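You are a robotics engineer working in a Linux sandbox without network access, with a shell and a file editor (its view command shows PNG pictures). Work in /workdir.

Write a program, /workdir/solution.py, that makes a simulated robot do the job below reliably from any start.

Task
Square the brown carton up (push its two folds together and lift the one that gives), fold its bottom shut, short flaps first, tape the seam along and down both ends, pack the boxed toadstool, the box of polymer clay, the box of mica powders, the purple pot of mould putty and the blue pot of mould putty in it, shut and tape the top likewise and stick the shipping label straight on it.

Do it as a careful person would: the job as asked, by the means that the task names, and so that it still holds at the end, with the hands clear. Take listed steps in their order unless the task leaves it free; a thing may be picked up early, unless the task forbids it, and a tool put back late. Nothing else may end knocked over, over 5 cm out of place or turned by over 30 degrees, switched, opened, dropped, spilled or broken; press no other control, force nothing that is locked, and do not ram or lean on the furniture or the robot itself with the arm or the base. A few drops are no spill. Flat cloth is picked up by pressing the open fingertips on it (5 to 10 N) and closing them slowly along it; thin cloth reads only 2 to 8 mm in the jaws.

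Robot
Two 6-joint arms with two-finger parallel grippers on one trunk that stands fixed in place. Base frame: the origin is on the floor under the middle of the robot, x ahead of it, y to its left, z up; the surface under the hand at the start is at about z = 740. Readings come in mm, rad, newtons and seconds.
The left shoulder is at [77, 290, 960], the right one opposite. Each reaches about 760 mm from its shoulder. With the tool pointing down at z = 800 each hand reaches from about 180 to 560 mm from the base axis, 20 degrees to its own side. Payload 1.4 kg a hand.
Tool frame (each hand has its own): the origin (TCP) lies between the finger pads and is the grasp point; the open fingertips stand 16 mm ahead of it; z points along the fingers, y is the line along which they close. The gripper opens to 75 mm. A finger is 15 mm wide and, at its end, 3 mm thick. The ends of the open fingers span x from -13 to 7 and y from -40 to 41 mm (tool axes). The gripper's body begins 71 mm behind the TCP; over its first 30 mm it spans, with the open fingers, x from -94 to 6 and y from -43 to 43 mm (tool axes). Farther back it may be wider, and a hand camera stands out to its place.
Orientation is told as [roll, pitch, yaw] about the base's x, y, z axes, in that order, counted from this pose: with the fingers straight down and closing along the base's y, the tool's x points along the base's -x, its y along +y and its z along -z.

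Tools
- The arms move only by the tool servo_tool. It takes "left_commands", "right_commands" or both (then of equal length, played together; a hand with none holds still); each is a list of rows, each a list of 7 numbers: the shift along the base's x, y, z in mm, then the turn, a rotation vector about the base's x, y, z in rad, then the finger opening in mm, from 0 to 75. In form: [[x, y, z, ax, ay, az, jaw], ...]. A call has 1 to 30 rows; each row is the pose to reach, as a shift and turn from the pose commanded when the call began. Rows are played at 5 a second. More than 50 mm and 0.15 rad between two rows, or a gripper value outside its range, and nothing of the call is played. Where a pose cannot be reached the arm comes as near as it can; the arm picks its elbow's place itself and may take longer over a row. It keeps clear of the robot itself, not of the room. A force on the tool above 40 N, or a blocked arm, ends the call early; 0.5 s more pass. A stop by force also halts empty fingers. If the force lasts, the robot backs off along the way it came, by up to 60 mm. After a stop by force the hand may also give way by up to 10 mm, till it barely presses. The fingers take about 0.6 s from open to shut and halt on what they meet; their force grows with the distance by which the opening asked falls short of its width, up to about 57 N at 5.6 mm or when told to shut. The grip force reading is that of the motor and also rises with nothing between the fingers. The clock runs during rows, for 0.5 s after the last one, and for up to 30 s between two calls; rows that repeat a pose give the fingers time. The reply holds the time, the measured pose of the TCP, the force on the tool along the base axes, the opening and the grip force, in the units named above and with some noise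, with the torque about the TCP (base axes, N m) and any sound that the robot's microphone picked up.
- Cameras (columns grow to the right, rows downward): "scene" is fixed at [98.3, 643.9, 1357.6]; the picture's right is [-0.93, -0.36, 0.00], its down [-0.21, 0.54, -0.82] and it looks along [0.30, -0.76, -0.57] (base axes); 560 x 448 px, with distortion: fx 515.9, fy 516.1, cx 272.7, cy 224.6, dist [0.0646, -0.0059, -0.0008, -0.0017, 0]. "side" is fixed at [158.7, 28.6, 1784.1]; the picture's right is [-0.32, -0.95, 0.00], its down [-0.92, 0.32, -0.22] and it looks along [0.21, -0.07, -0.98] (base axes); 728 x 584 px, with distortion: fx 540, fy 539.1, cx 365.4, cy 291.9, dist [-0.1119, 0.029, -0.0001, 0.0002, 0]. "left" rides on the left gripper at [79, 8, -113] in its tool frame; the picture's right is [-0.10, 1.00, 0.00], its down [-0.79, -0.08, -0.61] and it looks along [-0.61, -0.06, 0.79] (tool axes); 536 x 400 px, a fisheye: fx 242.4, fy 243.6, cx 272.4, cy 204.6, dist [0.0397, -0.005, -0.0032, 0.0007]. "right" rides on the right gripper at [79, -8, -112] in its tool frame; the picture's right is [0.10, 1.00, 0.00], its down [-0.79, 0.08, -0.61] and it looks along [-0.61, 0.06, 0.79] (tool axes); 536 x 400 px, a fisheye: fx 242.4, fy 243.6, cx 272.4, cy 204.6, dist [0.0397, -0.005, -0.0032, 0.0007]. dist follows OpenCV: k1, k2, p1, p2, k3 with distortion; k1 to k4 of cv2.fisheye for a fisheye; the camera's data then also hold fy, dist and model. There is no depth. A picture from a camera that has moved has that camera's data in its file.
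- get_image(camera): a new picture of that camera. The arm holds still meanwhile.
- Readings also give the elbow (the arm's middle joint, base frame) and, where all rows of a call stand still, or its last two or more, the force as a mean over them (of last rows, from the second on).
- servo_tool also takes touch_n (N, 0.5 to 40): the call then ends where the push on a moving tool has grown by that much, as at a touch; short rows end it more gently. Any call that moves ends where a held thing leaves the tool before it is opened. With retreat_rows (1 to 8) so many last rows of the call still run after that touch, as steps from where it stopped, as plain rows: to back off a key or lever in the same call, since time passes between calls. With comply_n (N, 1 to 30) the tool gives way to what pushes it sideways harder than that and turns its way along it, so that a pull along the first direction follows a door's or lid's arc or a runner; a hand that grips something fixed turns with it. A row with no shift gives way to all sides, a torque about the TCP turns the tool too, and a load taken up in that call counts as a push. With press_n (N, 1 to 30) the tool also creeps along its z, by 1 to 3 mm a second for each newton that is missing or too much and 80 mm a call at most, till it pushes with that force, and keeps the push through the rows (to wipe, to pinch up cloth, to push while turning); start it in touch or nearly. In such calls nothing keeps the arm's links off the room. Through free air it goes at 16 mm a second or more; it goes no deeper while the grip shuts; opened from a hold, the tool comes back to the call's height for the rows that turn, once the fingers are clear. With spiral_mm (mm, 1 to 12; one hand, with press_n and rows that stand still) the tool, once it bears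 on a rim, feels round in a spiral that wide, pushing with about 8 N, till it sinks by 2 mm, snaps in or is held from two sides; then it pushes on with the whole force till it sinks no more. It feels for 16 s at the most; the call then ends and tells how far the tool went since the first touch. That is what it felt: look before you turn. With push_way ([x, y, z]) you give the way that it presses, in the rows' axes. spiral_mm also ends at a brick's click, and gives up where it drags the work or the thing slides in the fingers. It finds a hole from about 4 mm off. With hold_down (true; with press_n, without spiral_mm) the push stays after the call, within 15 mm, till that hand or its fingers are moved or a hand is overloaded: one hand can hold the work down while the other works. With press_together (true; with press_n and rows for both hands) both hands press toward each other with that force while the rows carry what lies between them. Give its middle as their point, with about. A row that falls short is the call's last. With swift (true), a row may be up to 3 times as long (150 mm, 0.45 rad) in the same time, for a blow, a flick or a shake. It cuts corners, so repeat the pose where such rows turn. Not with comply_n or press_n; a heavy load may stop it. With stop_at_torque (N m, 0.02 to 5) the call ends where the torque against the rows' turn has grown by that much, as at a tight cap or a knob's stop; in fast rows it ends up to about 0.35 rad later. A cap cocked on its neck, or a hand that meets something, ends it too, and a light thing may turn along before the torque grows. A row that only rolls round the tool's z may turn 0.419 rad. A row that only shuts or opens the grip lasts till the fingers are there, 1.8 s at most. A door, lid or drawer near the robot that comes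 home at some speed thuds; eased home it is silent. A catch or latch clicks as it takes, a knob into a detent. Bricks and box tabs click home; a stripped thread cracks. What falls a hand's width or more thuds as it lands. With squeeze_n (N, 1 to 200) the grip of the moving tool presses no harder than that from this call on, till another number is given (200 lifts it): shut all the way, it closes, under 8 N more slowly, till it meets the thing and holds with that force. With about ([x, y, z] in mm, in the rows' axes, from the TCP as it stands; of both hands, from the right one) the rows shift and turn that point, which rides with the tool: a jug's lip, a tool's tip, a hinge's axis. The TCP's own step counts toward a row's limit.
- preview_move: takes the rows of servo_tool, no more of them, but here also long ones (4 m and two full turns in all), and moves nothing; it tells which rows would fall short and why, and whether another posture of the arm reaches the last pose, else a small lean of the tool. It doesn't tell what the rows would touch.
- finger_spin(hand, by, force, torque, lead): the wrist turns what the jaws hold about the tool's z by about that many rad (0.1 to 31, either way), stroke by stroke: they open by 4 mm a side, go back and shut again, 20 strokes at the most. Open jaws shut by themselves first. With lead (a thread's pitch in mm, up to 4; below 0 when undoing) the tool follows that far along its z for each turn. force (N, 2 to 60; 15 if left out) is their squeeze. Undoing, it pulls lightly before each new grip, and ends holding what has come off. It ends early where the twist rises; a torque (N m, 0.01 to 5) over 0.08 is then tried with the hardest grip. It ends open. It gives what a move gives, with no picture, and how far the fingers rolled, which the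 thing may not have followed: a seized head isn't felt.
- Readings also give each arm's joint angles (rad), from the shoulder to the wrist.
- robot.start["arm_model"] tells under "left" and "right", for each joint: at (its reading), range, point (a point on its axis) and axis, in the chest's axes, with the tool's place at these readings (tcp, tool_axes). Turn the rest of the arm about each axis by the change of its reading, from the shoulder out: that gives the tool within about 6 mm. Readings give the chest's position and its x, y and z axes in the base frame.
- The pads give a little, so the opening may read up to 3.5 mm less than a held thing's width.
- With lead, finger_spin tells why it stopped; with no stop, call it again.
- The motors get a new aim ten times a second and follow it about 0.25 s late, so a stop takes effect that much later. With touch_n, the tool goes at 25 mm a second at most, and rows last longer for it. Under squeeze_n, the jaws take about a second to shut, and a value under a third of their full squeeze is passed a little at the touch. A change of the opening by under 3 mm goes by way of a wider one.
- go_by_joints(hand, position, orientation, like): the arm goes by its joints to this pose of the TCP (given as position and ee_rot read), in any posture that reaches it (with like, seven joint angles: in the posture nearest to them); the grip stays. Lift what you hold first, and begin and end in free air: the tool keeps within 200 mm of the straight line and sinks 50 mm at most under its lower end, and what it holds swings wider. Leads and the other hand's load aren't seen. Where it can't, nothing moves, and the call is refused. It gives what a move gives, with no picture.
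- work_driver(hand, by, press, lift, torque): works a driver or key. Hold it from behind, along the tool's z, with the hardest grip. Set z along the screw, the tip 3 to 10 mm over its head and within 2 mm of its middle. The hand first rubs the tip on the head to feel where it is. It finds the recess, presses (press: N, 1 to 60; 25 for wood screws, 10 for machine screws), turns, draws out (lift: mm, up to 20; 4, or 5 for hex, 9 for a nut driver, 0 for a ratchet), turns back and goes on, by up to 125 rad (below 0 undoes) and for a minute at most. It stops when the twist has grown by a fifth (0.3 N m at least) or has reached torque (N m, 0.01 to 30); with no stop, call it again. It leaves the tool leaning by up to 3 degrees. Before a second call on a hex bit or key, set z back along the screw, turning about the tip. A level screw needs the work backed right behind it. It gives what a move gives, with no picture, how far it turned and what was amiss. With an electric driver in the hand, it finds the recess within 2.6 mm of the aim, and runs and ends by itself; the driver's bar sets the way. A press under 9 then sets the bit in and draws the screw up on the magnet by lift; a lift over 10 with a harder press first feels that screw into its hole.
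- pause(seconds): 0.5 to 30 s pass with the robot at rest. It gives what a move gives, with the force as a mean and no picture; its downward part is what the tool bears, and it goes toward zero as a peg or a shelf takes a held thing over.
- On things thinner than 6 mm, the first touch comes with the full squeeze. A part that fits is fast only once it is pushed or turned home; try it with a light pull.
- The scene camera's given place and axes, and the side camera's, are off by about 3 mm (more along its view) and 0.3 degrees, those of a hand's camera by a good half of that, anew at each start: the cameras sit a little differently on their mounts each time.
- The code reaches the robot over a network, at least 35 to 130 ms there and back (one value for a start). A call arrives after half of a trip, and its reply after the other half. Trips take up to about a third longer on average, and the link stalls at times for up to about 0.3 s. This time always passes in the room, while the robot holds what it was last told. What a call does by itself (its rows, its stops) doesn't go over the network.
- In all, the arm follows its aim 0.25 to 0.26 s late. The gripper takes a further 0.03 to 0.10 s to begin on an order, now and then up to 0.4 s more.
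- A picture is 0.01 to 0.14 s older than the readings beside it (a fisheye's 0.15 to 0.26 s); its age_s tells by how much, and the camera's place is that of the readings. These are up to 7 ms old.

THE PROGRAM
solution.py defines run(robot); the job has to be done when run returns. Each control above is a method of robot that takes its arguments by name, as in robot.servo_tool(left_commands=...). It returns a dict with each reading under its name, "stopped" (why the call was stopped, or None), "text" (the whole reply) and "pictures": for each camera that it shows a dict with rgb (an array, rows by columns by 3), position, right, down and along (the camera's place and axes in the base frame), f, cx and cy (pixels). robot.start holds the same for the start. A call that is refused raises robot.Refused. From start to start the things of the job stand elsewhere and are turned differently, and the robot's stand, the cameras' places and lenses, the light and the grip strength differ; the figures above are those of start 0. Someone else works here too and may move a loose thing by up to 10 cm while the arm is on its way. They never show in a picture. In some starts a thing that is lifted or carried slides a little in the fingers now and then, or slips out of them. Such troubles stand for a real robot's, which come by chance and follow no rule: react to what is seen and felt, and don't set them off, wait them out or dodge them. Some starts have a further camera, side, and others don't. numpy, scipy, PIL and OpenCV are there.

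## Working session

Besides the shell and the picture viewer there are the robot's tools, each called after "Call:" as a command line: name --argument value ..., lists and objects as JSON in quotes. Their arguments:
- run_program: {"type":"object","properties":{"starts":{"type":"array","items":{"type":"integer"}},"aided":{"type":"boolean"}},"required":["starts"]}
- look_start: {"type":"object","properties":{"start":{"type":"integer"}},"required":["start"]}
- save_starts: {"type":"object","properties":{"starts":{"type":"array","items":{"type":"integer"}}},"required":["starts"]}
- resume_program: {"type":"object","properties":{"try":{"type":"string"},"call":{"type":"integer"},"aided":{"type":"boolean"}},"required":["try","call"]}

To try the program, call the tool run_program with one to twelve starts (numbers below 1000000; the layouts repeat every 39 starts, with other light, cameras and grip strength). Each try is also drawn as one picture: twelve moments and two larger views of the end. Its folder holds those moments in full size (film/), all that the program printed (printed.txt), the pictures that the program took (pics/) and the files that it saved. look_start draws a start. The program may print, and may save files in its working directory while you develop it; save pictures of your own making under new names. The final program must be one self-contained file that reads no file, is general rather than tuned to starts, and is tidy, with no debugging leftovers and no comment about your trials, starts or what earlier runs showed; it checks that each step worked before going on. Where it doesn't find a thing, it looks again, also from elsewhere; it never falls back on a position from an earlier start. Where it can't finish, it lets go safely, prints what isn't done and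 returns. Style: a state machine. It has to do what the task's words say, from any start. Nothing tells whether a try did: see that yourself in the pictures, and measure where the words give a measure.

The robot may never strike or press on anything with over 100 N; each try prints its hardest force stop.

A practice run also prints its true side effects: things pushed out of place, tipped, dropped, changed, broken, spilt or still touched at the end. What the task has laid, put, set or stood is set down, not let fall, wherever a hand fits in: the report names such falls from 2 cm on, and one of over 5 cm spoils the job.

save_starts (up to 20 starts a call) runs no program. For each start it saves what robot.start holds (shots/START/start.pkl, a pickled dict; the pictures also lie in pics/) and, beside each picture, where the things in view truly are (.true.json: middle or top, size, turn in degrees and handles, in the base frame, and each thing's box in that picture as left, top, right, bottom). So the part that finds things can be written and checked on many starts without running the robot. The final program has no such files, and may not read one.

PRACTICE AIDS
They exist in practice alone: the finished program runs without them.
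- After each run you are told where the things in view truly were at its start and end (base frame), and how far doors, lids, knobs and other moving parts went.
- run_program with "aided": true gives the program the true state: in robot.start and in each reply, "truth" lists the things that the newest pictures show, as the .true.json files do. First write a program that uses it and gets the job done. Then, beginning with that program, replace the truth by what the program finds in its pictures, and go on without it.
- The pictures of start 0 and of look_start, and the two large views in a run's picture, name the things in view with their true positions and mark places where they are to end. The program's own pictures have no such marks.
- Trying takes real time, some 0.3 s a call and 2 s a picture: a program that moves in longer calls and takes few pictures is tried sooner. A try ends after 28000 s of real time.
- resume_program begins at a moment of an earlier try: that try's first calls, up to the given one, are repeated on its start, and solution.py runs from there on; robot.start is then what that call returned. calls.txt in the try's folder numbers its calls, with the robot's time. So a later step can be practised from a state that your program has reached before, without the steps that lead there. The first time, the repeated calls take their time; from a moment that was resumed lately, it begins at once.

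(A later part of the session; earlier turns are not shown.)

```bash
cd /workdir && cat src/50_job.py | head -520
```

```text
# ---------------------------------------------------------------- the job

# How a hand holds an item: its lean (degrees) about the line of closing, and how far along the item from its middle.
HOLDS = np.array([(lean, shift) for lean in range(-15, 51, 5) for shift in (0, 0.15, 0.3)])
PLAIN_GRIP, TAPING_GRIP = turn(Y, -10) @ DOWN, turn(Y, -27) @ turn(Z, 180) @ DOWN
LABEL_DIP = 47
CREASE_HEIGHTS = [(3.5, 9), (3.5, 10.5), (3.5, 7.5), (5, 9)]
VISITS = {"inspect": 120, "recover": 30, "pack": 25, "fold_short_flap": 16, "press_long_flaps": 14, "survey": 3}
Transfer = namedtuple("Transfer", "score arm take put")


def likeness(choices, R):
    """1 for the same orientation, 0 for a quarter turn away."""
    return (np.einsum("nij,ij->n", choices, R) - 1) / 2


def firmness(choices):
    """How well a hand can press down: best with the wrist right above the fingertips."""
    return -2 * norm((choices @ unit(Chain.WRIST - TIP))[:, :2])


def tour(start, postures, count):
    """So many postures that differ most from each other, in an order that makes a short way."""
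    chosen = [start]
    for _ in range(count):
        chosen.append(postures[norm((postures[:, None] - chosen) / (postures.std(0) + 1e-6)).min(1).argmax()])
    q = chosen.pop(0)
    while chosen:
        q = chosen.pop(norm(chosen - q).argmin())
        yield q


def pushing(force):
    """A waypoint that only changes the push."""
    return None, None, None, force


def jaws(width):
    """Waypoints that give the fingers time to reach an opening."""
    return [(None, None, width)] * 5


def check_grip(arm, name, least, most):
    if not least <= arm.width <= most:
        raise Trouble(f"the {arm.side} hand has no hold of the {name}")


class Job:
    """The state machine. Each state is a method that returns the next one."""

    def __init__(self, robot):
        self.rig = Rig(robot)
        self.left, self.right = self.rig.arms
        self.eyes = Eyes(self.rig)
        self.table = self.leaflet = self.printer = self.carton = self.gun = self.gun_home = self.label = None
        self.items, self.contents, self.doubted, self.slots, self.site = [], {}, {}, None, None
        self.parked, self.taped, self.smoothed, self.visits = False, set(), False, Counter()

    def run(self):
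        state, berths = self.survey, Counter()
        while state:
            self.visits[state.__name__] += 1
            if self.visits[state.__name__] > VISITS.get(state.__name__, 9):
                state = self.give_up
            self.left.berth = self.right.berth = berths[state]
            try:
                state = state()
            except Exception as trouble:
                berths[state] += 12 * isinstance(trouble, Crowded)
                print(f"{state.__name__}: {trouble}")
                troubled(self, trouble)  # DEBUG
                state = self.recover
            state = stepped(self, state)  # DEBUG
        print("Not done: " + ", ".join(self.undone()) if self.undone() else "The job is done.")

    def undone(self):
        steps = {"squaring the carton": isinstance(self.carton, Carton),
                 "shutting and taping the bottom": BOTTOM_UP in self.taped,
                 **{f"packing the {item.name}": item.name in self.contents for item in GOODS},
                 "shutting and taping the top": UPRIGHT in self.taped, "sticking the label on": self.smoothed,
                 "putting the tape gun back": not self.gun_home or self.gun.close_to(self.gun_home)}
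        return [step for step, done in steps.items() if not done]

    # ------------------------------------------------------------ after a mishap

    def first_time(self, mishap):
        """Some mishaps are worth one new attempt, and are put up with after that."""
        self.visits[mishap] += 1
        return self.visits[mishap] == 1

    def let_go(self):
        """Ends all pushes, frees the hands, and puts back what they carry; only the label stays in the fingers."""
        self.rig.wait(0.5)
        for arm in self.rig.arms:
            arm.steer(PAD)
            arm.rest_where_it_is()
            if isinstance(arm.load.thing, (Gun, Item)) and arm.width < 8:
                held = arm.held()
                self.note(replace(arm.load.thing, x=held.x, y=held.y, heading=bearing(held.axes[:, 0])))
                arm.load = Load()
        self.rig.move({arm: jaws(0 if arm.load.thing else min(75, arm.width + 10)) for arm in self.rig.arms})
        for arm in self.rig.arms:
            with suppress(Trouble):
                self.back_off(arm)
        self.rig.resync()
        for arm in self.rig.arms:
            if isinstance(arm.load.thing, (Gun, Item)):
                self.stand_back(self.rig.other(arm))
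                self.lay(arm, arm.load.thing)

    def back_off(self, arm):
        """Moves a hand a little, the way that frees it best."""
        ways = unit(np.vstack([Z, -arm.R[:, 2], ANY_WAY[:80, 2] + 0.6 * Z]))
        q = arm.angles(arm.p + ways[:, None] * vec(10, 25, 50)[:, None], arm.R)
        centres, radii = arm.balls(q)
        gap = np.minimum(gaps(centres, radii, self.obstacles()), gaps_between(centres, radii, *self.rig.other(arm).balls()) - 30)
        score = np.minimum(gap, 15).sum(-1) + 300 * np.minimum(arm.slack(q), 0)
        self.rig.move({arm: [(arm.p + 50 * ways[score.sum(-1).argmax()],)]}, speed=50)

    def recover(self):
        """Lets go and finds everything anew."""
        self.let_go()
        if not self.slots:
            return self.survey
        self.carton = self.find(self.carton)
        views = self.eyes.look(*self.rig.arms)
        for thing in (self.gun, *self.items):
            with suppress(Trouble):
                found = self.see(thing, views) or self.find(thing)
                self.parked = self.parked and (thing is not self.gun or found.close_to(thing))
                self.note(found)
        return self.inspect

    def give_up(self):
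        for step in (self.let_go, self.return_gun, self.finish):
            with suppress(Exception):
                if self.slots:
                    step()

    def finish(self):
        self.stand_back(*self.rig.arms)

    # ------------------------------------------------------------ planning

    def things(self, but=None):
        """What stands on the table besides the carton."""
        absent = None, but, self.left.load.thing, self.right.load.thing
        return [thing for thing in (self.leaflet, self.printer, self.gun, *self.items) if thing not in absent]

    def note(self, thing):
        """Keeps in mind where the gun or an item is."""
        if isinstance(thing, Gun):
            self.gun = thing
            return
        self.items = [item for item in self.items if item.name != thing.name]
        if self.carton.roll == UPRIGHT and gaps(thing.origin + 10 * Z, 0, self.carton.body()) < 0:
            self.contents[thing.name] = thing, self.carton
        else:
            self.items.append(thing)

    @property
    def packed(self):
        return [item.riding(carton, self.carton) for item, carton in self.contents.values()]

    def around(self, but=None):
        return [block for thing in self.things(but) for block in thing.blocks()]

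    def trunk(self, margin=0):
        return [shape(DARK, centre, size + 2 * (margin + self.left.berth)) for shape, centre, size in TRUNK]

    def room(self, but=None):
        """What the arms keep clear of, the carton excepted."""
        return self.trunk() + (self.table.blocks() if self.slots else UNEXPLORED) + self.around(but)

    def obstacles(self):
        return self.room() + (self.carton.blocks() if self.carton else [])

    def choose(self, arm, points, choices, jaw, avoid=(), touched=(), others=None, turns=np.eye(3), liking=0, but=None):
        """The tool orientation that leaves most room along a stroke."""
        score = arm.rate(np.reshape(points, (-1, 3)), turns @ choices[:, None], jaw, self.room(but) + list(avoid),
                         touched, others)
        best = (score + liking).argmax()
        rated(arm, score[best], choices[best], points, turns, jaw, self.room(but) + list(avoid), touched)  # DEBUG
        if score[best] < -5:
            raise Trouble(f"the {arm.side} hand finds no posture for its work")
        return choices[best]

    def go(self, arm, p, R, jaw, speed=220):
        """Takes a hand to a pose through free air; the other arm makes way if it has nothing to do."""
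        other, blocks = self.rig.other(arm), self.obstacles()
        goal = arm.angles(p, arm.eased(p, R))
        if arm.slack(goal) < -0.08:
            raise Trouble(f"the {arm.side} hand cannot reach {p.round()}")
        route = arm.route(goal, max(jaw, arm.width), blocks, other.balls())
        if other.idle and (not route or gaps_between(*arm.balls(np.linspace(arm.aim, goal, 6)[1:]), *other.balls()).min() < 50):
            arm.idle = False
            self.go(other, *other.aside, 75)
            route = arm.route(goal, max(jaw, arm.width), blocks, other.balls())
        if not route:
            raise Trouble(f"the {arm.side} arm finds no free way")
        self.rig.follow(arm, route, jaw, speed)

    def vantages(self, arm, target, nearest, farthest):
        """Poses of a hand that have room and show a point from above, and the camera's place for each."""
        arm.steer(TIP)
        points, eyes = self.eyes.vantages(arm, target, nearest, farthest)
        able = np.flatnonzero(unit(eyes - target)[:, 2] > 0.55)
        score = arm.rate(points[able, None], ANY_WAY[able, None], 75, self.obstacles(), (), self.rig.other(arm).balls())
        able = able[score > np.clip(0.7 * score.max(), 0, 0.4)]
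        if not len(able):
            p, R = arm.aside
            return p[None], R[None], p[None]
        return points[able], ANY_WAY[able], eyes[able]

    def stand_back(self, *arms, target=None, swing=0):
        """Takes hands out of the way, to where their cameras see the carton or another thing."""
        target = np.round((target or self.carton).middle / 40 + 0.3 * Z) * 40
        for arm in sorted(arms, key=lambda arm: -arm.sign * arm.p[1]):
            points, axes, eyes = self.vantages(arm, target, 360, 460)
            cost = (norm(eyes - target - turn(Z, -arm.sign * swing) @ vec(-40, 290 * arm.sign, 290))
                    + 60 * norm(arm.angles(points, axes)[:, 4:] - (math.pi / 2, 0)) + self.eyes.hidden(target, eyes))
            best = cost.argmin()
            if norm(arm.p - points[best]) > 1:
                self.go(arm, points[best], axes[best], 0 if arm.load.thing else 75)
            arm.idle = not arm.load.thing

    def sited(self, carton):
        """The standing carton at a free place that both arms reach, with its length toward the left shoulder."""
        x, y = np.mgrid[240:580:10, -340:40:10].reshape(2, -1)
        c = np.column_stack([x, y, np.full(x.shape, TABLE + 20)])
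        to_left, to_right = ((arm.base - c) * vec(1, 1, 0) for arm in self.rig.arms)
        t = unit(to_left)
        a, b = np.mgrid[-1:1:7j, -1:1:7j].reshape(2, -1, 1, 1)
        outline = c + a * 110 * t + b * 92 * np.cross(t, Z)
        free = gaps(outline, 0, self.around() + (self.gun_home.blocks() if self.taped else [])).min(0)
        inside = self.table.margin(outline).min(0)
        cost = (np.hypot(norm(to_left) - 545, 0.5 * (norm(to_right) - 420))
                + 3 * np.maximum(35 - free, 0) + 10 * np.maximum(15 - free, 0) + 10 * np.maximum(12 - inside, 0))
        best = cost.argmin()
        self.site = replace(carton, x=x[best], y=y[best], heading=bearing(t[best]))
        return self.site

    # ------------------------------------------------------------ looking

    def survey(self):
        """Finds everything, and learns from pictures in many postures where the hands truly are."""
        arms = self.rig.arms
        views = []
        for ahead, aside, lean in ((330, 250, 8), (300, 400, 28)):
            for arm in arms:
                self.go(arm, vec(ahead, arm.sign * aside - 60, 1010), turn(Y, -lean) @ DOWN, 75)
            views += self.eyes.look(*arms)
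        table = search(Table(250, 280), views, 200, (0,))
        flat = search(Flat(420, -150, 90), views, 280, range(-30, 31, 4), lambda p: table.margin(p) > 60)
        self.leaflet = Leaflet(*table.at(vec(470, -260, 0))[:2], level=TABLE + 30)
        for arm in arms:
            home = arm.p, arm.R
            postures = arm.angles(*self.vantages(arm, flat.at(arm.sign * 110 * X), 240, 400)[:2])
            for q in tour(arm.aim, postures, 8):
                with suppress(Trouble):
                    self.go(arm, *arm.pose(q), 75, speed=300)
                views += self.eyes.look(arm, fixed=False)
            self.go(arm, *home, 75, speed=300)
        (table, flat), support = fit([table, flat], views, reaches=(30, 20, 12, 6, 3, 2), calibrate=True)
        things = [search(thing, views, reach, turns, table.bears) for thing, reach, turns in (
            (Leaflet(*table.at(vec(505, -260, 0))[:2]), 70, (0,)), (Printer(600, -350), 280, range(-60, 61, 6)),
            (Gun(420, -400), 280, range(-60, 61, 6)),
            *[(replace(item, x=480, y=100), 300, (0,) if item.round else range(0, 180, 10)) for item in GOODS])]
        things = [locate([thing], views, [table, flat, *[other for other in things if other is not thing]], 0.4)
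                  or isinstance(thing, Leaflet) and thing for thing in things]
        if not all(things) or support[:, 0].sum() < 0.5 * support[:, 1].sum():
            raise Trouble("not everything is to be seen")
        things = fit([table, flat, *things], views, reaches=(3, 2), calibrate=True)[0]
        for arm in arms:
            arm.calibrate(self.eyes.cameras[arm.side].error[6:])
        self.table, self.carton, self.leaflet, self.printer, self.gun, *self.items = things
        self.slots = self.plan_slots()
        surveyed(self, views, support)  # DEBUG
        return self.inspect

    def see(self, thing, views, share=0.5, guesses=()):
        """Where a thing is, if the pictures show it about where it is expected."""
        scenery = [other for other in (self.table, self.carton, *self.things(), *self.packed) if other.name != thing.name]
        return locate([thing, *guesses], views, scenery, share)

    def find(self, thing):
        """Looks for a thing, from several places if need be."""
        for swing, reach, share in ((0, 170, 0.45), (35, 300, 0.42), (-25, 400, 0.38), (15, 400, 0.35)):
            self.stand_back(*self.rig.arms, target=thing, swing=swing)
            views = self.eyes.look(*self.rig.arms)
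            found = self.see(thing, views, 0.58) or self.see(thing, views, share, [
                search(pose, views, reach, turns, self.table.bears) for pose, turns in thing.postures()])
            if found and norm(found.middle - thing.middle) < 45:
                return found
            thing = found or thing
        raise Trouble(f"the {thing.name} is not to be seen")

    def confirm(self, thing, *arms):
        """A last look at a thing before a hand touches it. If it is hard to see, it is searched for once and then trusted."""
        found, doubted = self.see(thing, self.eyes.look(*arms), 0.35), self.doubted.pop(thing.name, None)
        if not found and doubted and doubted.close_to(thing):
            return thing
        if not found or not found.close_to(thing):
            self.doubted[thing.name] = thing
            raise Trouble(f"the {thing.name} has moved")
        return found

    def inspect(self):
        """Looks at the carton, and tells from its condition what comes next."""
        self.rig.squeeze = FULL_SQUEEZE
        if not self.parked:
            return self.park_gun
        carton = self.carton = self.find(self.carton)
        if carton.roll == LYING and carton.corner < 60:
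            return self.square
        if carton.roll in (LYING, ON_ITS_BACK):
            return self.stand_up
        astray = (norm(carton.origin - self.site.origin) > 45
                  or cos(carton.heading - bearing(self.left.base - carton.origin)) < cos(7))
        if astray and carton.roll not in self.taped and self.visits["place_carton"] < 5:
            return self.place_carton
        if carton.roll == UPRIGHT and self.items:
            flared = self.packed or self.visits["flare_flaps"] > 1 or max(getattr(carton, k) for k in SIDES) < -3
            return self.pack if flared else self.flare_flaps
        if min(carton.far, carton.near) < 76 and not self.label:
            if min(carton.far, carton.near) > 32:
                return self.press_long_flaps
            covered = min(carton.far, carton.near) > 25
            return self.fold_long_flaps if covered or min(carton.left, carton.right) > 63 else self.fold_short_flap
        self.carton = carton.shut()
        if carton.roll not in self.taped:
            return self.tape
        if carton.roll == BOTTOM_UP:
            return self.turn_over
        if not self.label:
            return self.lay_label if self.right.load.thing else self.take_label
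        return self.return_gun if self.smoothed else self.smooth_label

    # ------------------------------------------------------------ the carton

    def square(self):
        """Raises the right fold while the left hand stops the other, and bends the walls past square so that they stay."""
        carton, left, right, move = self.carton, self.left, self.right, self.rig.move
        flat, corner = carton.flattened(), carton.corner
        t = flat.axes[:, 0]
        n = np.cross(t, Z)
        far_edge = flat.origin + 127 * n + 10 * Z + np.outer(range(-30, 191, 20), t)
        shift = max((-50 * t + away * n for away in np.linspace(np.clip(375 - flat.x, 0, 70), 0, 8)),
                    key=lambda shift: min(12, gaps(far_edge + shift, 0, self.around()).min()))
        stop = 187 * t + 3.5 * Z
        strokes = {left: np.array([stop + 6 * Z, stop + shift + 15 * Z]),
                   right: np.array([flat.fold(corner) + 11 * Z - 8 * t, flat.fold(60), flat.fold(90) + shift, flat.fold(135) + shift])}
        leans = np.mgrid[20:36:5, 0:41:5].reshape(2, -1).T
        choices = {arm: np.array([turn(t, -back) @ tool_axes(-arm.sign * t * sin(out) - Z * cos(out),
                                                             x=-0.25 * arm.sign * t * (back > 0) - n) for out, back in leans])
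                   for arm in strokes}
        c = max((flat.origin + aside * n for aside in (0, -18, 18, -35, 35)), key=lambda c: min(
            0.4, *[arm.rate(c + strokes[arm], choices[arm][:, None], 0, self.room()).max() for arm in strokes]))
        for arm, height in zip(strokes, CREASE_HEIGHTS[(self.visits["square"] - 1) % len(CREASE_HEIGHTS)]):
            R = self.choose(arm, c + strokes[arm], choices[arm], 0, liking=(leans[:, 0] - leans[:, 1]) / 100)
            jaw = max(0, height / abs(R[2, 1]) - 6)
            arm.steer_upper_tip(R, jaw)
            self.go(arm, c + strokes[arm][0] + 50 * Z, R, jaw)
        c = c + self.confirm(carton, left, right).flattened().origin - flat.origin
        move({left: [(c + stop + 8 * Z,)]})
        move({left: [(c + stop - 2 * Z, None, None, -6 * Z)]}, speed=15)
        pivot = self.lift_fold(flat, c, max(2, corner))

        def fold(angle, moved, down):
            ahead = (1.6 + down * cos(angle)) / sin(angle)
            return pivot + moved + flat.fold(angle), None, None, max(ahead, 1.2) * t - down * Z

        leaning = rot((math.asin(-left.R[:, 2] @ t) - math.radians(42)) * n) @ left.R
        stop = c + stop + 10 * Z
        move({left: [(stop, None, None, -2.6 * t), (stop - 50 * t,), (stop + shift,), (None, leaning, None, -1.8 * t)],
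              right: [fold(80, NO_PUSH, 2), fold(84, -50 * t, 2), *[fold(a, shift, 2) for a in (88, 95, 103)], fold(108, shift, 4)]}, speed=40)
        snap(self, "shifted")  # DEBUG
        move({left: [(left.p + 22 * t + 15 * Z, None, None, NO_PUSH), (left.p + 45 * t + 60 * Z,), (left.p + 130 * t + 130 * Z,)]})
        move({right: [fold(a, shift, 4) for a in range(115, 137, 7)]}, speed=60)
        self.rig.wait(2)
        snap(self, "over")  # DEBUG
        move({right: [(pivot + shift + flat.fold(a), None, None, NO_PUSH) for a in range(125, 74, -10)]
              + [(pivot + shift + flat.fold(75) + 40 * Z - 20 * t,)]}, speed=70)
        self.carton = replace(flat, x=flat.x + shift[0], y=flat.y + shift[1]).opened(84)
        return self.inspect

    def lift_fold(self, flat, c, begin):
        """Pushes the two folds together and lifts the right one; gives the carton's middle as the right hand feels it.

        The carton only gives if each fold is pushed at the height of its crease. So one finger of each hand stands on
        the table, and the jaws are opened till the tip of the other one is at that height."""
        left, right, move = self.left, self.right, self.rig.move
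        t, first, on_table = flat.axes[:, 0], c + flat.fold(begin), begin < 6
        move({right: [(first - 8 * t + 8 * Z,)]})
        move({left: [(), pushing(-6 * Z - 2 * t), pushing(-6 * Z - 3 * t), pushing(-6 * Z - 4 * t)],
              right: [(first + along * t, None, None, (ahead * t - down * Z) * on_table)
                      for along, ahead, down in ((-8, 0, 2), (0, 2, 2), (4, 4.5, 2.5), (7, 8, 3.5))]}, speed=6)
        snap(self, "push")  # DEBUG
        pivot = c + right.pose()[0] - first
        steps = [(a, force if begin < 10 else min(force, 7))
                 for a, force in ((10, 8), (12, 22), (14, 22), (22, 13), (35, 7), (50, 5), (63, 4), (77, 3)) if a > begin]
        for part in filter(None, (steps[:-2], steps[-2:])):
            move({left: [pushing(-6 * Z - 0.85 * force * t) for _, force in part],
                  right: [(pivot + flat.fold(a), None, None, force * t - a / 30 * Z) for a, force in part]}, speed=40)
            snap(self, "up")  # DEBUG
            if abs(right.lag() @ t) > 20:
                move({left: [pushing(-3 * Z)], right: [(first - 25 * t + 5 * Z, None, None, NO_PUSH)]}, speed=40)
                raise Trouble("the fold does not give")
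        return pivot

    def lifts(self, poses):
        """How high the carton has to be raised in each pose to clear what stands around."""
        around = self.around()
        for pose in poses:
            corners = np.concatenate([wall.corners() for wall in pose.walls()])
            points = (corners[:, None] + corners) / 2
            yield next((h for h in range(14, 70, 8) if gaps(points + h * Z, 0, around).min() > 12), 70) * Z

    def stand_up(self):
        """Pinches the upper flap of the end that faces the robot and swings the carton onto its other end."""
        start, arm, move = self.carton, self.left, self.rig.move
        goal = self.sited(replace(start, roll=start.roll + 90))
        poses, bends = start.on_the_way(goal, 7), np.linspace(30, 10, 7)
        turns = np.array([pose.axes @ turn(X, bend) for pose, bend in zip(poses, bends)])
        turns = turns @ turns[0].T
        pinch = np.array([pose.on_flap(FAR, -bend, 60)[0] + 15 * pose.axes[:, 0] for pose, bend in zip(poses, bends)])
        carried = pinch + list(self.lifts(poses))
        first, normal = start.on_flap(FAR, start.far - 8, 60)[0] + 15 * start.axes[:, 0], start.on_flap(FAR, -30, 0)[1]
        choices = closing_along(normal, 3)
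        self.stand_back(self.right)
        arm.steer(PAD)
        R = self.choose(arm, [first, *carried[2:5:2], pinch[-1]], choices[choices[:, :, 2] @ start.up < -0.35], 20,
                        turns=turns[::2])
        self.go(arm, first + 20 * start.up - 30 * R[:, 2], R, 60)
        self.confirm(start, *self.rig.arms)
        move({arm: [(first,), (pinch[0], None, 20)] + jaws(0)}, speed=40)
        check_grip(arm, "flap", 1, 6)
        self.carton = goal
        move({arm: [(p, B @ R) for p, B in zip(carried, turns)]}, speed=70)
        snap(self, "carried")  # DEBUG
        move({arm: [(pinch[-1] - 4 * Z,), ()] + jaws(50)
              + [(pinch[-1] + 50 * Z,)]}, speed=40)
        return self.inspect

    def pinch_flap(self, arm, k):
        """Takes hold of an open flap's upper edge, leaning away from the other hand."""
        carton = self.carton
        p, normal = carton.on_flap(k, getattr(carton, k), 60)
        own_side, choices = arm.sign * carton.axes[:, 0], closing_along(normal, 3)
        p, choices = p + 60 * own_side * (k == NEAR), choices[choices[:, 2, 2] < -0.5]
        arm.steer(PAD)
        R = self.choose(arm, [p, p + 45 * Z], choices, 20, [carton.flap(j) for j in SIDES if j != k],
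                        liking=-choices[:, :, 2] @ (own_side + 0.3 * Z))
        self.go(arm, p + 45 * Z, R, 55)
        self.confirm(carton, *self.rig.arms)
        self.rig.move({arm: [(p,), ()] + jaws(0)}, speed=50)
        check_grip(arm, "flap", 1, 6)

    def push_flap(self, arm, k, steps):
        """Folds a flap with a fingertip, which pushes harder whenever it lags; the other hand pushes back.

        A step is the flap's angle, the fingertip's place and the axes of both hands. A level push shears the carton till
        a short flap jams, so the push is kept steep, and a jam is eased by a pull outward."""
        holder, extra, rest = self.rig.other(arm), 0.0, getattr(self.carton, k)
        for angle, p, R, other in steps:
            ahead = -self.carton.on_flap(k, np.interp(angle, (0, 30, 60, 100, 136), (-10, 20, 68, 92, 126)), 0)[1]
            push = ahead * (np.clip(0.13 * (angle - rest), 0, 4.5) + extra)
            back = push * vec(-0.7, -0.7, 0) + holder.push * Z
            self.rig.move({arm: [(p, R, None, push)], holder: [(None, other, None, back)]}, speed=50)
            if k in (LEFT, RIGHT) and 55 < angle < 110 and arm.lag() @ ahead > 12:
                out = self.carton.side(k)[1]
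                self.rig.move({arm: [pushing(2.5 * out - 5 * Z), (), pushing(push)],
                               holder: [pushing(holder.push * Z - out), (), pushing(back)]})
                HEARD.append("JAM")  # DEBUG
            extra = np.clip(extra + 0.08 * arm.lag() @ ahead, -2, 4) * (angle > rest + 10)
            flap_log(self, arm, self.carton, k, angle, norm(push))  # DEBUG

    def fold_short_flap(self):
        """Bends a short flap in so far that it stays nearly level.

        The other hand keeps the carton square by the opposite flap or, once that is folded, by the near one."""
        carton, move = self.carton, self.rig.move
        arm, holder, k = (self.left, self.right, LEFT) if carton.left < 64 else (self.right, self.left, RIGHT)
        held, rest = RIGHT if k == LEFT and carton.right < 15 else NEAR, getattr(carton, k)
        self.stand_back(arm)
        self.pinch_flap(holder, held)

        def tip(angle):
            bent = carton.sheared(np.interp(angle, (0, 25), (carton.corner, 89)), held).with_flap(k, angle)
            aside = np.interp(angle, (50, 100), (25, 0)) * (held == NEAR)
            return bent.on_flap(k, angle, np.interp(angle, (0, 50, 136), (60, 63, 56)), 6)[0] - aside * bent.across, bent

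        axes = []
        for angle in (136, 75, 30, 0):
            p, bent = tip(angle)
            axes.insert(0, self.choose(arm, p, ANY_WAY, 0, (), bent.looks(), holder.balls(),
                                       liking=2 * likeness(ANY_WAY, axes[0]) if axes else 0))
        angles = np.linspace(min(rest, 40) - 22, 136, 12)
        axes = Slerp((angles[0], 55, 100, 136), Rotation.from_matrix(axes))(angles).as_matrix()
        self.go(arm, tip(angles[0])[0], axes[0], 0)
        move({holder: [pushing(-2 * Z)]})
        self.push_flap(arm, k, [(a, tip(a)[0], R, turn(Z, (tip(a)[1].corner - carton.corner) * (held == RIGHT)) @ holder.R)
                                for a, R in zip(angles[1:], axes[1:])])
        snap(self, "bent")  # DEBUG
        move({arm: [(tip(a)[0], R, None, NO_PUSH) for a, R in zip(angles, axes) if a > 45][::-1], holder: [pushing(NO_PUSH)]}, speed=70)
        self.carton = tip(76)[1]
        self.stand_back(arm)
        move({holder: jaws(50) + [(holder.p + 45 * Z,)]})
        return self.inspect

    def fold_long_flaps(self):
        """Bends the long flaps down over the short ones; they spring back to the shape of a roof."""
        carton, left, right, move = self.carton, self.left, self.right, self.rig.move
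        _, t, n = carton.frame()
        self.stand_back(left)
        if max(carton.far, carton.near) < 25:
            self.hold_short_flaps()

        def pinch(angle, down=0.0):
            return carton.on_flap(FAR, angle, 62)[0] + 93 * t, turn(-t, angle) @ grip, None, -down * Z
```

```bash
cd /workdir && sed -n 520,975p src/50_job.py
```

```text
            return carton.on_flap(FAR, angle, 62)[0] + 93 * t, turn(-t, angle) @ grip, None, -down * Z

        left.steer(PAD)
        grip, choices = LEVEL, closing_along(n, 5)
        points, turns = (np.array([pinch(a)[i] for a in np.linspace(carton.far, 60, 5)]) for i in (0, 1))
        grip = self.choose(left, points, choices, 6, [carton.flap(NEAR, a) for a in (0, 20, 40, 60)], carton.body(),
                           right.balls(), turns, -0.5 * choices[:, :, 2] @ t)
        p, R, *_ = pinch(carton.far)
        self.go(left, p - 45 * R[:, 2], R, 45)
        move({left: [(p,), ()] + jaws(0)}, speed=50)
        check_grip(left, "flap", 1, 6)
        move({left: [pinch(*step) for step in np.linspace((carton.far, 1), (60, 5), 5)[1:]]}, speed=50)
        if right.push.any():
            move({right: [(right.p + 45 * Z - 5 * n, None, None, NO_PUSH)]})
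        snap(self, "far")  # DEBUG
        self.carton = replace(carton, left=88, right=88, far=60)
        self.plough_near_flap()
        move({right: [pushing(-13 * Z)], left: [pinch(33), *jaws(20), (pinch(33)[0] + 40 * t,)]}, speed=50)

        def tip(k, angle, gap=5):
            return carton.on_flap(k, angle, 60, gap)[0] + 65 * t * (k == FAR)

        self.carton = replace(carton.shut(), far=max(carton.far, 32))
        left.steer(TIP)
        angles, choices = np.linspace(self.carton.far - 10, 90, 6), closing_along(n)
        R = self.choose(left, [tip(FAR, a) for a in angles], choices, 0, (), carton.body(), right.balls(), liking=-choices[:, 2, 2])
        self.go(left, tip(FAR, angles[0]) + 25 * Z, R, 0)
        self.push_flap(left, FAR, [(a, tip(FAR, a), R, None) for a in angles])
        snap(self, "flat")  # DEBUG
        for arm, k in ((left, FAR), (right, NEAR)):
            move({arm: [(tip(k, a, gap), None, None, NO_PUSH) for a, gap in ((85, 4), (60, 8), (52, 35))]})
        self.carton = replace(self.carton, far=52, near=52)
        return self.inspect

    def hold_short_flaps(self):
        """Holds both short flaps level with the right hand, for only then can a long flap pass over them."""
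        carton, arm = self.carton, self.right
        between = carton.frame()[0] - 32 * carton.across - 13 * Z
        arm.steer(TIP)
        R = self.choose(arm, [between, between + 45 * Z], closing_along(carton.side(LEFT)[1], 3), 75,
                        [carton.flap(FAR, a) for a in (0, 20, 40)] + [carton.flap(NEAR)])
        self.go(arm, between + 45 * Z, R, 75)
        self.confirm(carton, self.left)
        self.rig.move({arm: [(between, None, None, -3 * Z)]}, speed=40)

    def plough_near_flap(self):
        """Runs the sloping side of the right fingers over the near flap, while the left hand pushes back on the far one."""
        carton, left, right = self.carton, self.left, self.right
        top, _, n = carton.frame()
        way = [(top + out * n + up * Z, None, None, ahead * np.interp(carton.near, (10, 45), (1, 0.3)) * n - down * Z)
               for out, up, ahead, down in ((min(-112, 76 * sin(carton.near) - 102), 58, 0, 0), (-95, 58, 3, 1), (-80, 56, 6, 2),
                                            (-60, 53, 6, 3), (-35, 48, 5, 4), (-22, 30, 4, 6), (-20, 15, 2, 8), (-20, 3, 0, 10))]
        choices = np.array([tool_axes(-Z + lean * n, x=-n) for lean in (0.2, 0.3, 0.4, 0.5)])
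        right.steer(TIP)
        self.go(right, way[0][0], self.choose(right, [step[0] for step in way], choices, 0, liking=-choices[:, :, 2] @ n), 0)
        left.steer(PAD + left.R.T @ (carton.on_flap(FAR, 0, 0)[0] - left.p))
        for part in (way[1:4], way[4:]):
            self.rig.move({right: part, left: [pushing(-4 * Z - (step[3] @ n) * n) for step in part]}, speed=50)
            snap(self, "near")  # DEBUG
            if right.lag() @ n > 32:
                raise Trouble("the near flap does not give")
        left.steer(PAD)

    def press_long_flaps(self):
        """Sets a fingertip of the left hand on each long flap, presses them flat and keeps them so."""
        carton, left = self.carton, self.left
        top, t, n = carton.frame()
        slopes = cos(np.clip(vec(carton.far, carton.near), 38, 53))
        height = min(60 * slopes.mean(), 64 * slopes.min())
        way = []
        for share in np.linspace(1, 0, 5):
            far, near = 77 + 2 * share - height * np.sqrt(slopes ** -2 - share ** 2)
            way.append((top + 16 * t + (far - near) / 2 * n + (share * height + 4) * Z, None, far + near, 9.5 * (share - 1) * Z))
        left.steer(TIP)
        choices, above = closing_along(n, 3), way[0][0] + 30 * Z
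        R = self.choose(left, [above, way[-1][0]], choices, 34, (), carton.body(), liking=firmness(choices))
        self.go(left, above, R, 75)
        self.confirm(carton, self.right)
        self.rig.move({left: way + jaws(way[-1][2] - 15) + jaws(way[-1][2])}, speed=35)
        snap(self, "pressed")  # DEBUG
        self.carton = self.confirm(carton.shut(), self.right)
        if min(self.carton.far, self.carton.near) < 62 or left.lag()[2] < -12:
            raise Trouble("the long flaps do not lie flat")
        self.carton = self.carton.shut()
        return self.tape

    # ------------------------------------------------------------ carrying

    def take(self, arm, thing, p, R):
        """Grips the gun or an item at a point, from above, and lifts it."""
        point, axes = (p - thing.origin) @ thing.axes, thing.axes.T @ R
        arm.steer(PAD)
        self.go(arm, p + 55 * Z, R, min(75, thing.width + thing.leeway))
        thing = self.confirm(thing, arm)
        self.note(thing)
        self.rig.squeeze = thing.squeeze
        self.rig.move({arm: [(thing.at(point), thing.axes @ axes), ()] + 2 * jaws(0)}, speed=55)
        check_grip(arm, thing.name, thing.width - 7, thing.width + 7)
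        arm.carry(thing, point, axes)
        self.rig.move({arm: [(arm.p + 55 * Z,)]}, speed=60)

    def lay(self, arm, goal, p=None, R=None):
        """Sets down what a hand carries, with the grip at a point or else as it was taken."""
        move, inside = self.rig.move, goal.level > TABLE
        if p is None:
            p, R = goal.at(arm.load.point), goal.axes @ arm.load.axes
        heights = (195, 110, 50) if inside else (55,)
        arm.steer(PAD)
        self.go(arm, p + heights[0] * Z, R, 0, speed=150)
        check_grip(arm, goal.name, 8, 75)
        if inside:
            self.confirm(self.carton, self.rig.other(arm))
            before = arm.load
            if self.see_load(arm, arm) and norm(rotvec(arm.load.axes.T @ before.axes)) < 0.25:
                p = p + R @ (before.middle - arm.load.middle)
            elif self.first_time(f"the {goal.name} has slid"):
                raise Trouble(f"the {goal.name} has slid in the fingers")
        above = [(p + height * Z, R) for height in heights]
        for path, speed in ((above, 70), ([(p,), ()], 35)):
            move({arm: path}, speed)
            if inside and arm.lag()[2] < -14 and (speed == 70 or self.first_time(f"the {goal.name} sits high")):
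                move({arm: above[::-1]}, 50)
                raise Trouble(f"something is in the way of the {goal.name}")
        snap(self, "put", (arm.side,))  # DEBUG
        arm.load = Load()
        self.note(goal)
        move({arm: jaws(min(75, arm.width + (11 if inside else goal.leeway))) + [(p + 30 * Z,)]}, speed=35)
        move({arm: above[::-1]})

    # ------------------------------------------------------------ the tape gun

    def see_load(self, arm, *arms):
        """Measures how a thing has settled in the fingers; tells whether it is there."""
        load, arm.load = arm.load, arm.load._replace(balls=Load().balls)
        views = self.eyes.look(*arms)
        (p, R), arm.load = arm.pose(), load
        held = locate([arm.held()], views, [self.table, self.carton], 0.3, level=5, pitch=5, roll=5, x=5, y=5, heading=5)
        if held:
            print("  in hand", held.at(load.point) - p, np.degrees(rotvec(arm.held().axes.T @ held.axes)))  # DEBUG
            arm.carry(load.thing, (p - held.origin) @ held.axes, held.axes.T @ R)
        return bool(held)

    def park_gun(self):
        """Lays the gun out of the way, turned so that the wrist can take it as taping needs."""
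        arm, flat = self.right, self.carton
        arm.steer(PAD)
        places = [Gun(*self.table.at(vec(ahead, -aside, 0))[:2], heading)
                  for ahead in range(80, 320, 20) for aside in (785, 810) for heading in range(0, 91, 5)]
        balls, axes = np.array([gun.at(Gun.balls[:, :3]) for gun in places]), np.array([gun.axes for gun in places])
        strokes = np.array([gun.at(Gun.GRIP + np.outer((0, 55), Z)) for gun in places])
        score = np.min([gaps(balls, Gun.balls[:, 3], self.around(self.gun) + flat.blocks()).min(-1) / 50,
                        *[arm.rate(strokes, axes[:, None] @ grip, 65, self.trunk() + self.around(self.gun)) / 0.6
                          for grip in (PLAIN_GRIP, TAPING_GRIP)]], 0)
        best = (np.minimum(score, 1) - norm(balls - self.gun.at(Gun.balls[:, :3])).mean(-1) / 1000).argmax()
        print("  park %.2f" % score[best], show(self.gun), show(places[best]))  # DEBUG
        self.take(arm, self.gun, self.gun.at(Gun.GRIP), self.gun.axes @ PLAIN_GRIP)
        self.gun_home = self.gun_home or self.gun
        self.lay_gun(places[best])
        self.parked = True
        return self.inspect

    def lay_gun(self, goal):
        self.lay(self.right, goal)
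        self.gun = self.confirm(goal, self.right)

    def return_gun(self):
        gun, home = self.gun, self.gun_home
        if home and not gun.close_to(home):
            self.take(self.right, gun, gun.at(Gun.GRIP), gun.axes @ PLAIN_GRIP)
            self.lay_gun(home)
        return self.finish

    def tape(self):
        """Rolls one strip up one end, along the seam and down the other end, while the left hand steadies the carton."""
        carton, left, right, move = self.carton, self.left, self.right, self.rig.move
        top, t, n = carton.frame()
        self.take(right, self.gun, self.gun.at(Gun.GRIP), self.gun.axes @ TAPING_GRIP)
        move({right: [(right.p + 40 * Z,)]})

        def roller(along, up, ahead=0.0, down=0.0):
            tilt = np.interp(along, (-60, 95, 130, 165), (85, 41, 41, 55))
            nose = -t * cos(tilt) - Z * sin(tilt)
            axes = np.column_stack([nose, np.cross(nose, n), -n])
            return top + along * t + up * Z, axes @ right.load.axes, None, ahead * t - down * Z

        def roll(*steps, speed=30):
            """Tells whether the roller got there and tape was heard to come off the roll."""
            self.rig.heard = ""
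            move({right: [roller(*step) for step in steps], left: [pushing(-9.5 * Z - 0.4 * step[2] * t) for step in steps]}, speed)
            snap(self, "roll%d,%d,%d" % tuple(np.array([t, n, Z]) @ (right.pose()[0] - top)))  # DEBUG
            return "rip" in self.rig.heard and norm(right.lag()) < 18

        def passing(first, last):
            right.steer(PAD + (Gun.ROLLER - right.load.point) @ right.load.axes)
            return right.swept(roller(along, 13)[:2] for along in range(first, last + 1, 20))

        left.steer(TIP)
        middle, choices = left.p if left.push.any() else top + 16 * t + 5 * Z, closing_along(n, 3)
        R = self.choose(left, [middle, middle + 30 * Z], choices, 34, (), carton.body(), passing(-120, -60), liking=firmness(choices))
        if not left.push.any():
            self.go(left, middle + 30 * Z, R, 34)
        move({left: [(middle, R), pushing(-9.5 * Z)]}, speed=40)
        self.go(right, *roller(-150, -60)[:2], 0, speed=150)
        right.steer(PAD)
        if not self.see_load(right, right):
            raise Trouble("the tape gun has slipped")
        right.steer(PAD + (Gun.ROLLER - right.load.point) @ right.load.axes)
        if not roll((-140, -62, 0), (-120, -62, 0), (-117, -62, 5), (-117, -62, 5), (-117, -6, 5, -0.7)):
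            move({right: [roller(-165, 35)]}, speed=60)
            raise Trouble("the tape does not take")
        roll((-115, 4, 3, -0.5), (-108, 11, 1.3), (-98, 12, 0.7, 1.5), (-90, 13, 0.7, 6), (-60, 13, 0.7, 6))
        move({left: [pushing(NO_PUSH), (left.p + 30 * Z + 20 * t,)]})
        beside = top + 50 * t + 58 * n + 5 * Z
        R = self.choose(left, beside, ANY_WAY, 0, (), carton.body(), passing(-60, 120), liking=-0.5 * ANY_WAY[:, 2, 2])
        self.go(left, beside + 25 * Z, R, 0)
        move({left: [(beside,), pushing(-9.5 * Z)]}, speed=50)
        along = roll((10, 13, 0.6, 6), (85, 12, 0.5, 6), (97, 12, 0.5, 5), speed=40)
        roll((102, 11, 0.5, 4), (108, 10, 0.5, 1.5))
        for urge in (0.3, 1, 2, 3):
            roll((118, 4, urge, 0.7), (120, -8, urge, 0.4 + urge / 3))
            if right.pose()[0][2] < top[2] - 3:
                break
        depth = min(right.pose()[0][2] - top[2], -10)
        if roll((118, depth, -1, 1), (118, depth - 6, -5, 1), (118, -62, -5, 0.7)) and along:
            self.taped.add(carton.roll)
        move({right: [roller(124, -62), roller(165, -30), roller(165, 50)], left: [pushing(-9.5 * Z)]}, speed=60)
        move({left: [pushing(NO_PUSH), (left.p + 40 * Z + 30 * n,)]})
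        self.lay_gun(self.gun)
        return self.inspect

    def convey(self, goal, *way):
        """Takes the carton between two fingertips on its end walls, and leads them through places (carton, across, up)."""
        start, paths = self.carton, {}
        middles = np.array([carton.origin + across * carton.frame()[2] + up * Z for carton, across, up in way])
        turns = np.array([turn(Z, carton.heading - start.heading) for carton, *_ in way])
        swept = Block(BROWN, start.origin, (217, 320, 580), turn(Z, start.heading))
        for arm in self.rig.arms:
            outs = arm.sign * turns @ start.axes[:, 0]
            tips = middles + 112 * outs
            arm.steer(TIP)
            R = self.choose(arm, tips, ANY_WAY, 0, turns=turns,
                            liking=arm.rate(tips[:1], ANY_WAY[:, None], 0, (), [swept]) - 0.6 * ANY_WAY[:, 2, 2])
            self.go(arm, tips[0] + 23 * outs[0], R, 0)
            pushes = -4 * outs + len(self.contents) * (0.4 * Z - 0.6 * outs)
            paths[arm] = [(tips[0],), *[(p, M @ R, None, push) for p, M, push in zip(tips, turns, pushes)],
                          (), pushing(NO_PUSH), (tips[-1] + 30 * outs[-1],)]
        self.confirm(start, *self.rig.arms)
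        self.rig.move(paths, speed=30)
        self.carton = goal
        return self.inspect

    def place_carton(self):
        """Brings the carton back to where the hands can work on it."""
        start, goal = self.carton, self.sited(self.carton)
        up = start.middle[2] - TABLE + 15
        return self.convey(goal, (start, 0, up), (start, 0, up + 8), (goal, 0, up + 8), (goal, 0, up))

    def turn_over(self):
        """Lifts the carton from below and beside its middle so that it rolls over, and rolls it upright on the table."""
        start = self.carton
        goal = self.sited(Carton(roll=UPRIGHT, corner=start.corner))
        return self.convey(goal, (start, -35, 85), (start, -25, 110), (start, -10, 135), *[(start, -10, 160)] * 6,
                           (goal, -70, 160), (goal, -70, 136), (goal, -20, 130), (goal, 15, 112), (goal, 25, 88))

    # ------------------------------------------------------------ packing

    def flare_flaps(self):
        """Pulls opposite flaps apart, which makes room for a hand between them."""
        for pair in ((FAR, NEAR), (LEFT, RIGHT)):
            carton, paths, others = self.carton, {}, None
            self.stand_back(self.left)
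            for arm, k in zip((self.right, self.left), pair[::-1]):
                arm.steer(TIP)
                aside = 35 * arm.sign * carton.axes[:, 0] * (k in (FAR, NEAR))
                (first, _), (touch, _), (last, out) = (carton.on_flap(k, a, 56, -7) for a in (getattr(carton, k) + 18, getattr(carton, k), -30))
                stroke = np.array([first + 35 * Z, first, last]) + aside
                R = self.choose(arm, stroke, ANY_WAY, 0, (), carton.with_flap(k, -45).looks(), others, liking=-ANY_WAY[:, 2, 2])
                others = all_of(arm.balls(arm.angles(p, R), 0) for p in stroke)
                self.go(arm, stroke[0], R, 0)
                paths[arm] = [(stroke[1],), (touch + aside,), (stroke[2], None, None, 4 * out), (), (),
                              (stroke[1], None, None, NO_PUSH), (stroke[0],)]
            self.confirm(carton, *self.rig.arms)
            self.rig.move(paths, speed=40)
            self.carton = carton.with_flap(pair[0], -14).with_flap(pair[1], -14)
        return self.inspect

    def plan_slots(self):
        """Places along and across the carton, in the order of packing."""
        clay, toadstool, mica = sorted((item for item in self.items if not item.round), key=lambda item: item.size[0])
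        pots = sorted((item for item in self.items if item.round), key=lambda item: norm(item.top - self.right.base))
        return {clay.name: (-66, 33), toadstool.name: (-61, -32), mica.name: (45, -26),
                pots[0].name: (70, 34), pots[1].name: (5, 35)}

    def grips(self, arm, item, taking, but=None):
        """For each of HOLDS on an item, the best pose of a hand and its rating."""
        inside = item.level > TABLE
        blocks = self.carton.looks() + ([b for thing in self.packed for b in thing.blocks()] if inside else self.room(but) + self.trunk(15)[:1])
        offs = (0,) if item.round else (-14, -7, 0, 7, 14) if taking else (-4, 0, 4)
        yaws = [a + b for a in (0, 180) for b in ((0,) if not item.round else range(-20, 21, 5) if inside else range(0, 180, 15))]
        yaw, off, side = np.radians([(item.heading + a, b, c) for a in yaws for b in offs for c in (-15, -8, 0, 8, 15)]).T
        axes = about(2, yaw + off) @ about(0, side) @ about(1, -np.radians(HOLDS[:, :1])) @ DOWN
        points = item.top - 10 * Z + HOLDS[:, 1:, None] * (0 if item.round else item.size[0]) * about(2, yaw)[:, :, 0]
        strokes = points.reshape(-1, 1, 3) + np.outer((0, 35, 70, 110) if inside else (0, 55), Z)
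        other = self.rig.other(arm)
        score = arm.rate(strokes, axes.reshape(-1, 1, 3, 3), item.width + (7 if inside else 20), blocks, (),
                         None if inside else [part[-9:] for part in other.balls(other.angles(*other.aside))]).reshape(len(HOLDS), -1)
        score = np.minimum(score + 0.2 * inside, 0.9) - (0.3 if inside else 1) * abs(side) - abs(off)
        best = np.arange(len(HOLDS)), score.argmax(1)
        return score[best], list(zip(points[best], axes[best]))

    def transfer_plan(self, arm, takes, puts):
        """The best pair of grips to take an item and to set it down; it may be tilted a little in between."""
        tilt, shift = np.moveaxis(abs(HOLDS[:, None] - HOLDS), -1, 0)
        score = (np.minimum.outer(takes[0], puts[0]) + 0.2 * np.add.outer(takes[0], puts[0])) / 1.4 - (tilt / 22) ** 2 - 50 * shift
        i, j = np.unravel_index(score.argmax(), score.shape)
        return Transfer(score[i, j], arm, takes[1][i], puts[1][j])

    def free_spots(self, item, arm):
        """Free places on the table for an item, the handiest for an arm first."""
        x, y = np.mgrid[200:640:15, -380:380:15].reshape(2, -1)
        spots = np.column_stack([x, y, np.full(x.shape, TABLE + 20)])
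        free = gaps(spots, 0, self.around(item) + self.carton.blocks())
        good = (free > item.size[0] / 2 + 30) & (self.table.margin(spots) > 45)
        spots, cost = spots[good], (abs(norm((spots - arm.base)[:, :2]) - 400) - 2 * np.minimum(free, 110))[good]
        cost += 3 * np.maximum(norm((spots - self.rig.other(arm).base)[:, :2]) - 580, 0)
        for _ in range(8):
            if len(spots):
                spot = spots[cost.argmin()]
                spots, cost = (part[norm(spots - spot) > 50] for part in (spots, cost))
                for a in (0,) if item.round else (0, -45, 45, 90):
                    yield replace(item, x=spot[0], y=spot[1], heading=bearing(spot - arm.base) + a)

    def way_in(self, item, slot):
        """Where to put an item next and how: into its slot, or else where a hand can take it anew for that."""
        arms = self.rig.arms
        takes, puts = ({arm: self.grips(arm, thing, thing is item, item) for arm in arms} for thing in (item, slot))
        best = max((self.transfer_plan(arm, takes[arm], puts[arm]) for arm in arms), key=lambda plan: plan.score)
        packer, goal, worth = max(arms, key=lambda arm: puts[arm][0].max()), slot, best.score + 0.25
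        for spot in self.free_spots(item, packer):
            if worth > min(0.55, puts[packer][0].max()):
                break
            second = self.transfer_plan(packer, self.grips(packer, spot, True, item), puts[packer])
            for arm in arms:
                if min(second.score, takes[arm][0].max()) > worth:
                    first = self.transfer_plan(arm, takes[arm], self.grips(arm, spot, False, item))
                    if min(first.score, second.score) > worth:
                        best, goal, worth = first, spot, min(first.score, second.score)
        if worth < -0.5:
            raise Trouble(f"no grip takes the {item.name} into the carton")
        return best, goal

    def pack(self):
        """Puts the next item into its slot, or else to where it can be taken for that."""
        item = next(item for name in self.slots for item in self.items if item.name == name)
        (along, across), (top, t, n) = self.slots[item.name], self.carton.frame()
        x, y, _ = top + along * t + across * n
        plan, goal = self.way_in(item, replace(item, x=x, y=y, heading=self.carton.heading, level=TABLE + 8))
        print(item.name, plan.arm.side, "%.2f" % plan.score, goal.top, plan.take[1][:, 2], plan.put[1][:, 2])  # DEBUG
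        self.take(plan.arm, item, *plan.take)
        self.lay(plan.arm, goal, *plan.put)
        self.note(self.see(goal, self.eyes.look(plan.arm), 0.4) or goal)
        return self.inspect

    # ------------------------------------------------------------ the label

    def label_goals(self):
        """The label lengthwise on the far top flap, as the leaflet shows it, either way round."""
        top, _, n = self.carton.frame()
        x, y, level = top + 32 * n + 2 * Z
        return [Label(x, y, self.carton.heading + angle, level) for angle in (180, 0)]

    def label_hold(self, goal, others=None, lean=0.0):
        """The pose in which the left hand holds the label down."""
        self.left.steer(TIP)
        _, t, n = self.carton.frame()
        p = goal.at(28 * X) + 12 * n
        return p, self.choose(self.left, [p, p + 30 * Z], ANY_WAY, 0, (), self.carton.body(), others,
                              liking=-ANY_WAY[:, :, 2] @ (0.6 * n + 0.5 * Z + lean * t))

    def rate_laying(self, goal, points, axes):
        """Rates pinches on the label, given in its frame, for laying it down and sliding off it."""
        strokes = goal.at(points[:, None] + [(30, 0, 100), (0, 0, 6), (-30, 0, 14)])
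        axes = goal.axes @ turn(Y, LABEL_DIP) @ axes[:, None]
        holders = [self.left.balls(self.left.angles(*self.label_hold(goal, lean=lean)), 0) for lean in (-0.7, 0, 0.7)]
        sliding = [self.right.rate(strokes[:, 1:], axes, 8, self.room(), self.carton.body(), holder) for holder in holders]
        return np.minimum(self.right.rate(strokes[:, :1], axes, 0, self.room()), np.max(sliding, 0))

    def take_label(self):
        """Pinches the label's free end and peels it off the printer."""
        arm = self.right
        printer = self.printer = self.find(self.printer)
        label = Label(printer.x, printer.y, printer.heading, TABLE + 75)
        yaw, pitch, side = np.mgrid[-75:76:5, 5:30:4, -1:2:2].reshape(3, -1)
        axes, hanging = (np.array([tool_axes(turn(Z, a) @ turn(Y, b) @ X, y=s * Z) for a, b, s in zip(yaw, slope, side)])
                         for slope in (pitch, 0 * pitch))
        points = np.column_stack([-42 - 3 * abs(sin(yaw)), -14 * sin(yaw), 0 * yaw])
        strokes = label.at(np.stack([points - 45 * axes[:, :, 2] * (1, 1, 0), points, points + 80 * Z], 1))
        arm.steer(TIP)
        score = np.minimum(arm.rate(strokes, label.axes @ axes[:, None], 50, self.room(printer) + self.carton.blocks()),
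                           np.max([self.rate_laying(goal, points, hanging) for goal in self.label_goals()], 0))
        best = (np.minimum(score, 0.7) - abs(yaw) / 200 - abs(pitch - 20) / 100).argmax()
        print("  label %.2f" % score[best], yaw[best], pitch[best], side[best])  # DEBUG
        self.stand_back(self.left)
        self.go(arm, strokes[best, 0], label.axes @ axes[best], 50)
        p = strokes[best, 1] + self.confirm(printer, arm).origin - printer.origin
        self.rig.move({arm: [(p,), ()] + jaws(0) + [(p + 90 * Z,)]}, speed=35)
        snap(self, "peeled", ("right", "scene"))  # DEBUG
        arm.carry(label, points[best], hanging[best])
        return self.lay_label

    def lay_label(self):
        """Lets the label's far end down first, and holds it with a fingertip while the fingers slide off the near end."""
        left, right, move = self.left, self.right, self.rig.move
        right.steer(TIP)
        goal = max(self.label_goals(), key=lambda goal: self.rate_laying(goal, right.load.point[None], right.load.axes[None]))
        u, dipped = goal.axes[:, 0], goal.axes @ turn(Y, LABEL_DIP)
        self.go(right, goal.at(right.load.point) + 30 * u + 105 * Z, dipped @ right.load.axes, 0, speed=150)
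        if not self.see_load(right, left, right):
            right.load = Load()
            raise Trouble("the label is not in the fingers")
        end = goal.at(right.load.point * (1, 1, 0)) + 5 * Z
        move({right: [(end + (98 - 98 * cos(a)) * u + 98 * sin(a) * Z, dipped @ right.load.axes)
                      for a in np.linspace(LABEL_DIP, 0, 5)]}, speed=30)
        snap(self, "laid", ("right", "scene"))  # DEBUG
        self.label, right.load = goal, Load()
        off = end - 30 * u + 8 * Z
        p, R = self.label_hold(goal, right.swept([(end, right.R), (off, right.R)]))
        self.go(left, p + 30 * Z, R, 0)
        move({left: [(p + 2 * Z,), pushing(-6 * Z)]}, speed=40)
        move({right: jaws(8) + [(off,)]}, speed=20)
        move({left: [pushing(NO_PUSH), (p + 30 * Z,)]})
        snap(self, "out", ("right", "scene"))  # DEBUG
        return self.inspect

    def smooth_label(self):
        """Rubs the label down from its middle to both ends, with two fingertips side by side."""
        label = self.see(self.label, self.eyes.look(*self.rig.arms))
        if not label:
            self.label = None
            raise Trouble("the label is not on the carton")
        self.label, arm, choices = label, self.right, closing_along(label.axes[:, 1], 3)
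        arm.steer(TIP)
        ends = label.at(np.outer((50, -50), X) + 2 * Z)
        R = self.choose(arm, ends, choices, 50, (), self.carton.body(), liking=-choices[:, 2, 2])
        self.go(arm, label.at(30 * Z), R, 16)
        for jaw in (16, 52):
            for end in ends:
                rubs = [(p, None, None, -force * Z) for p in np.linspace(ends.mean(0), end, 4) for force in (2.5, 8, 8, 2.5)]
                self.rig.move({arm: [(label.at(15 * Z), None, jaw), *rubs, pushing(NO_PUSH), (end + 15 * Z,)]}, speed=30)
        snap(self, "rubbed")  # DEBUG
        self.smoothed = True
        return self.inspect


def run(robot):
    Job(robot).run()
```

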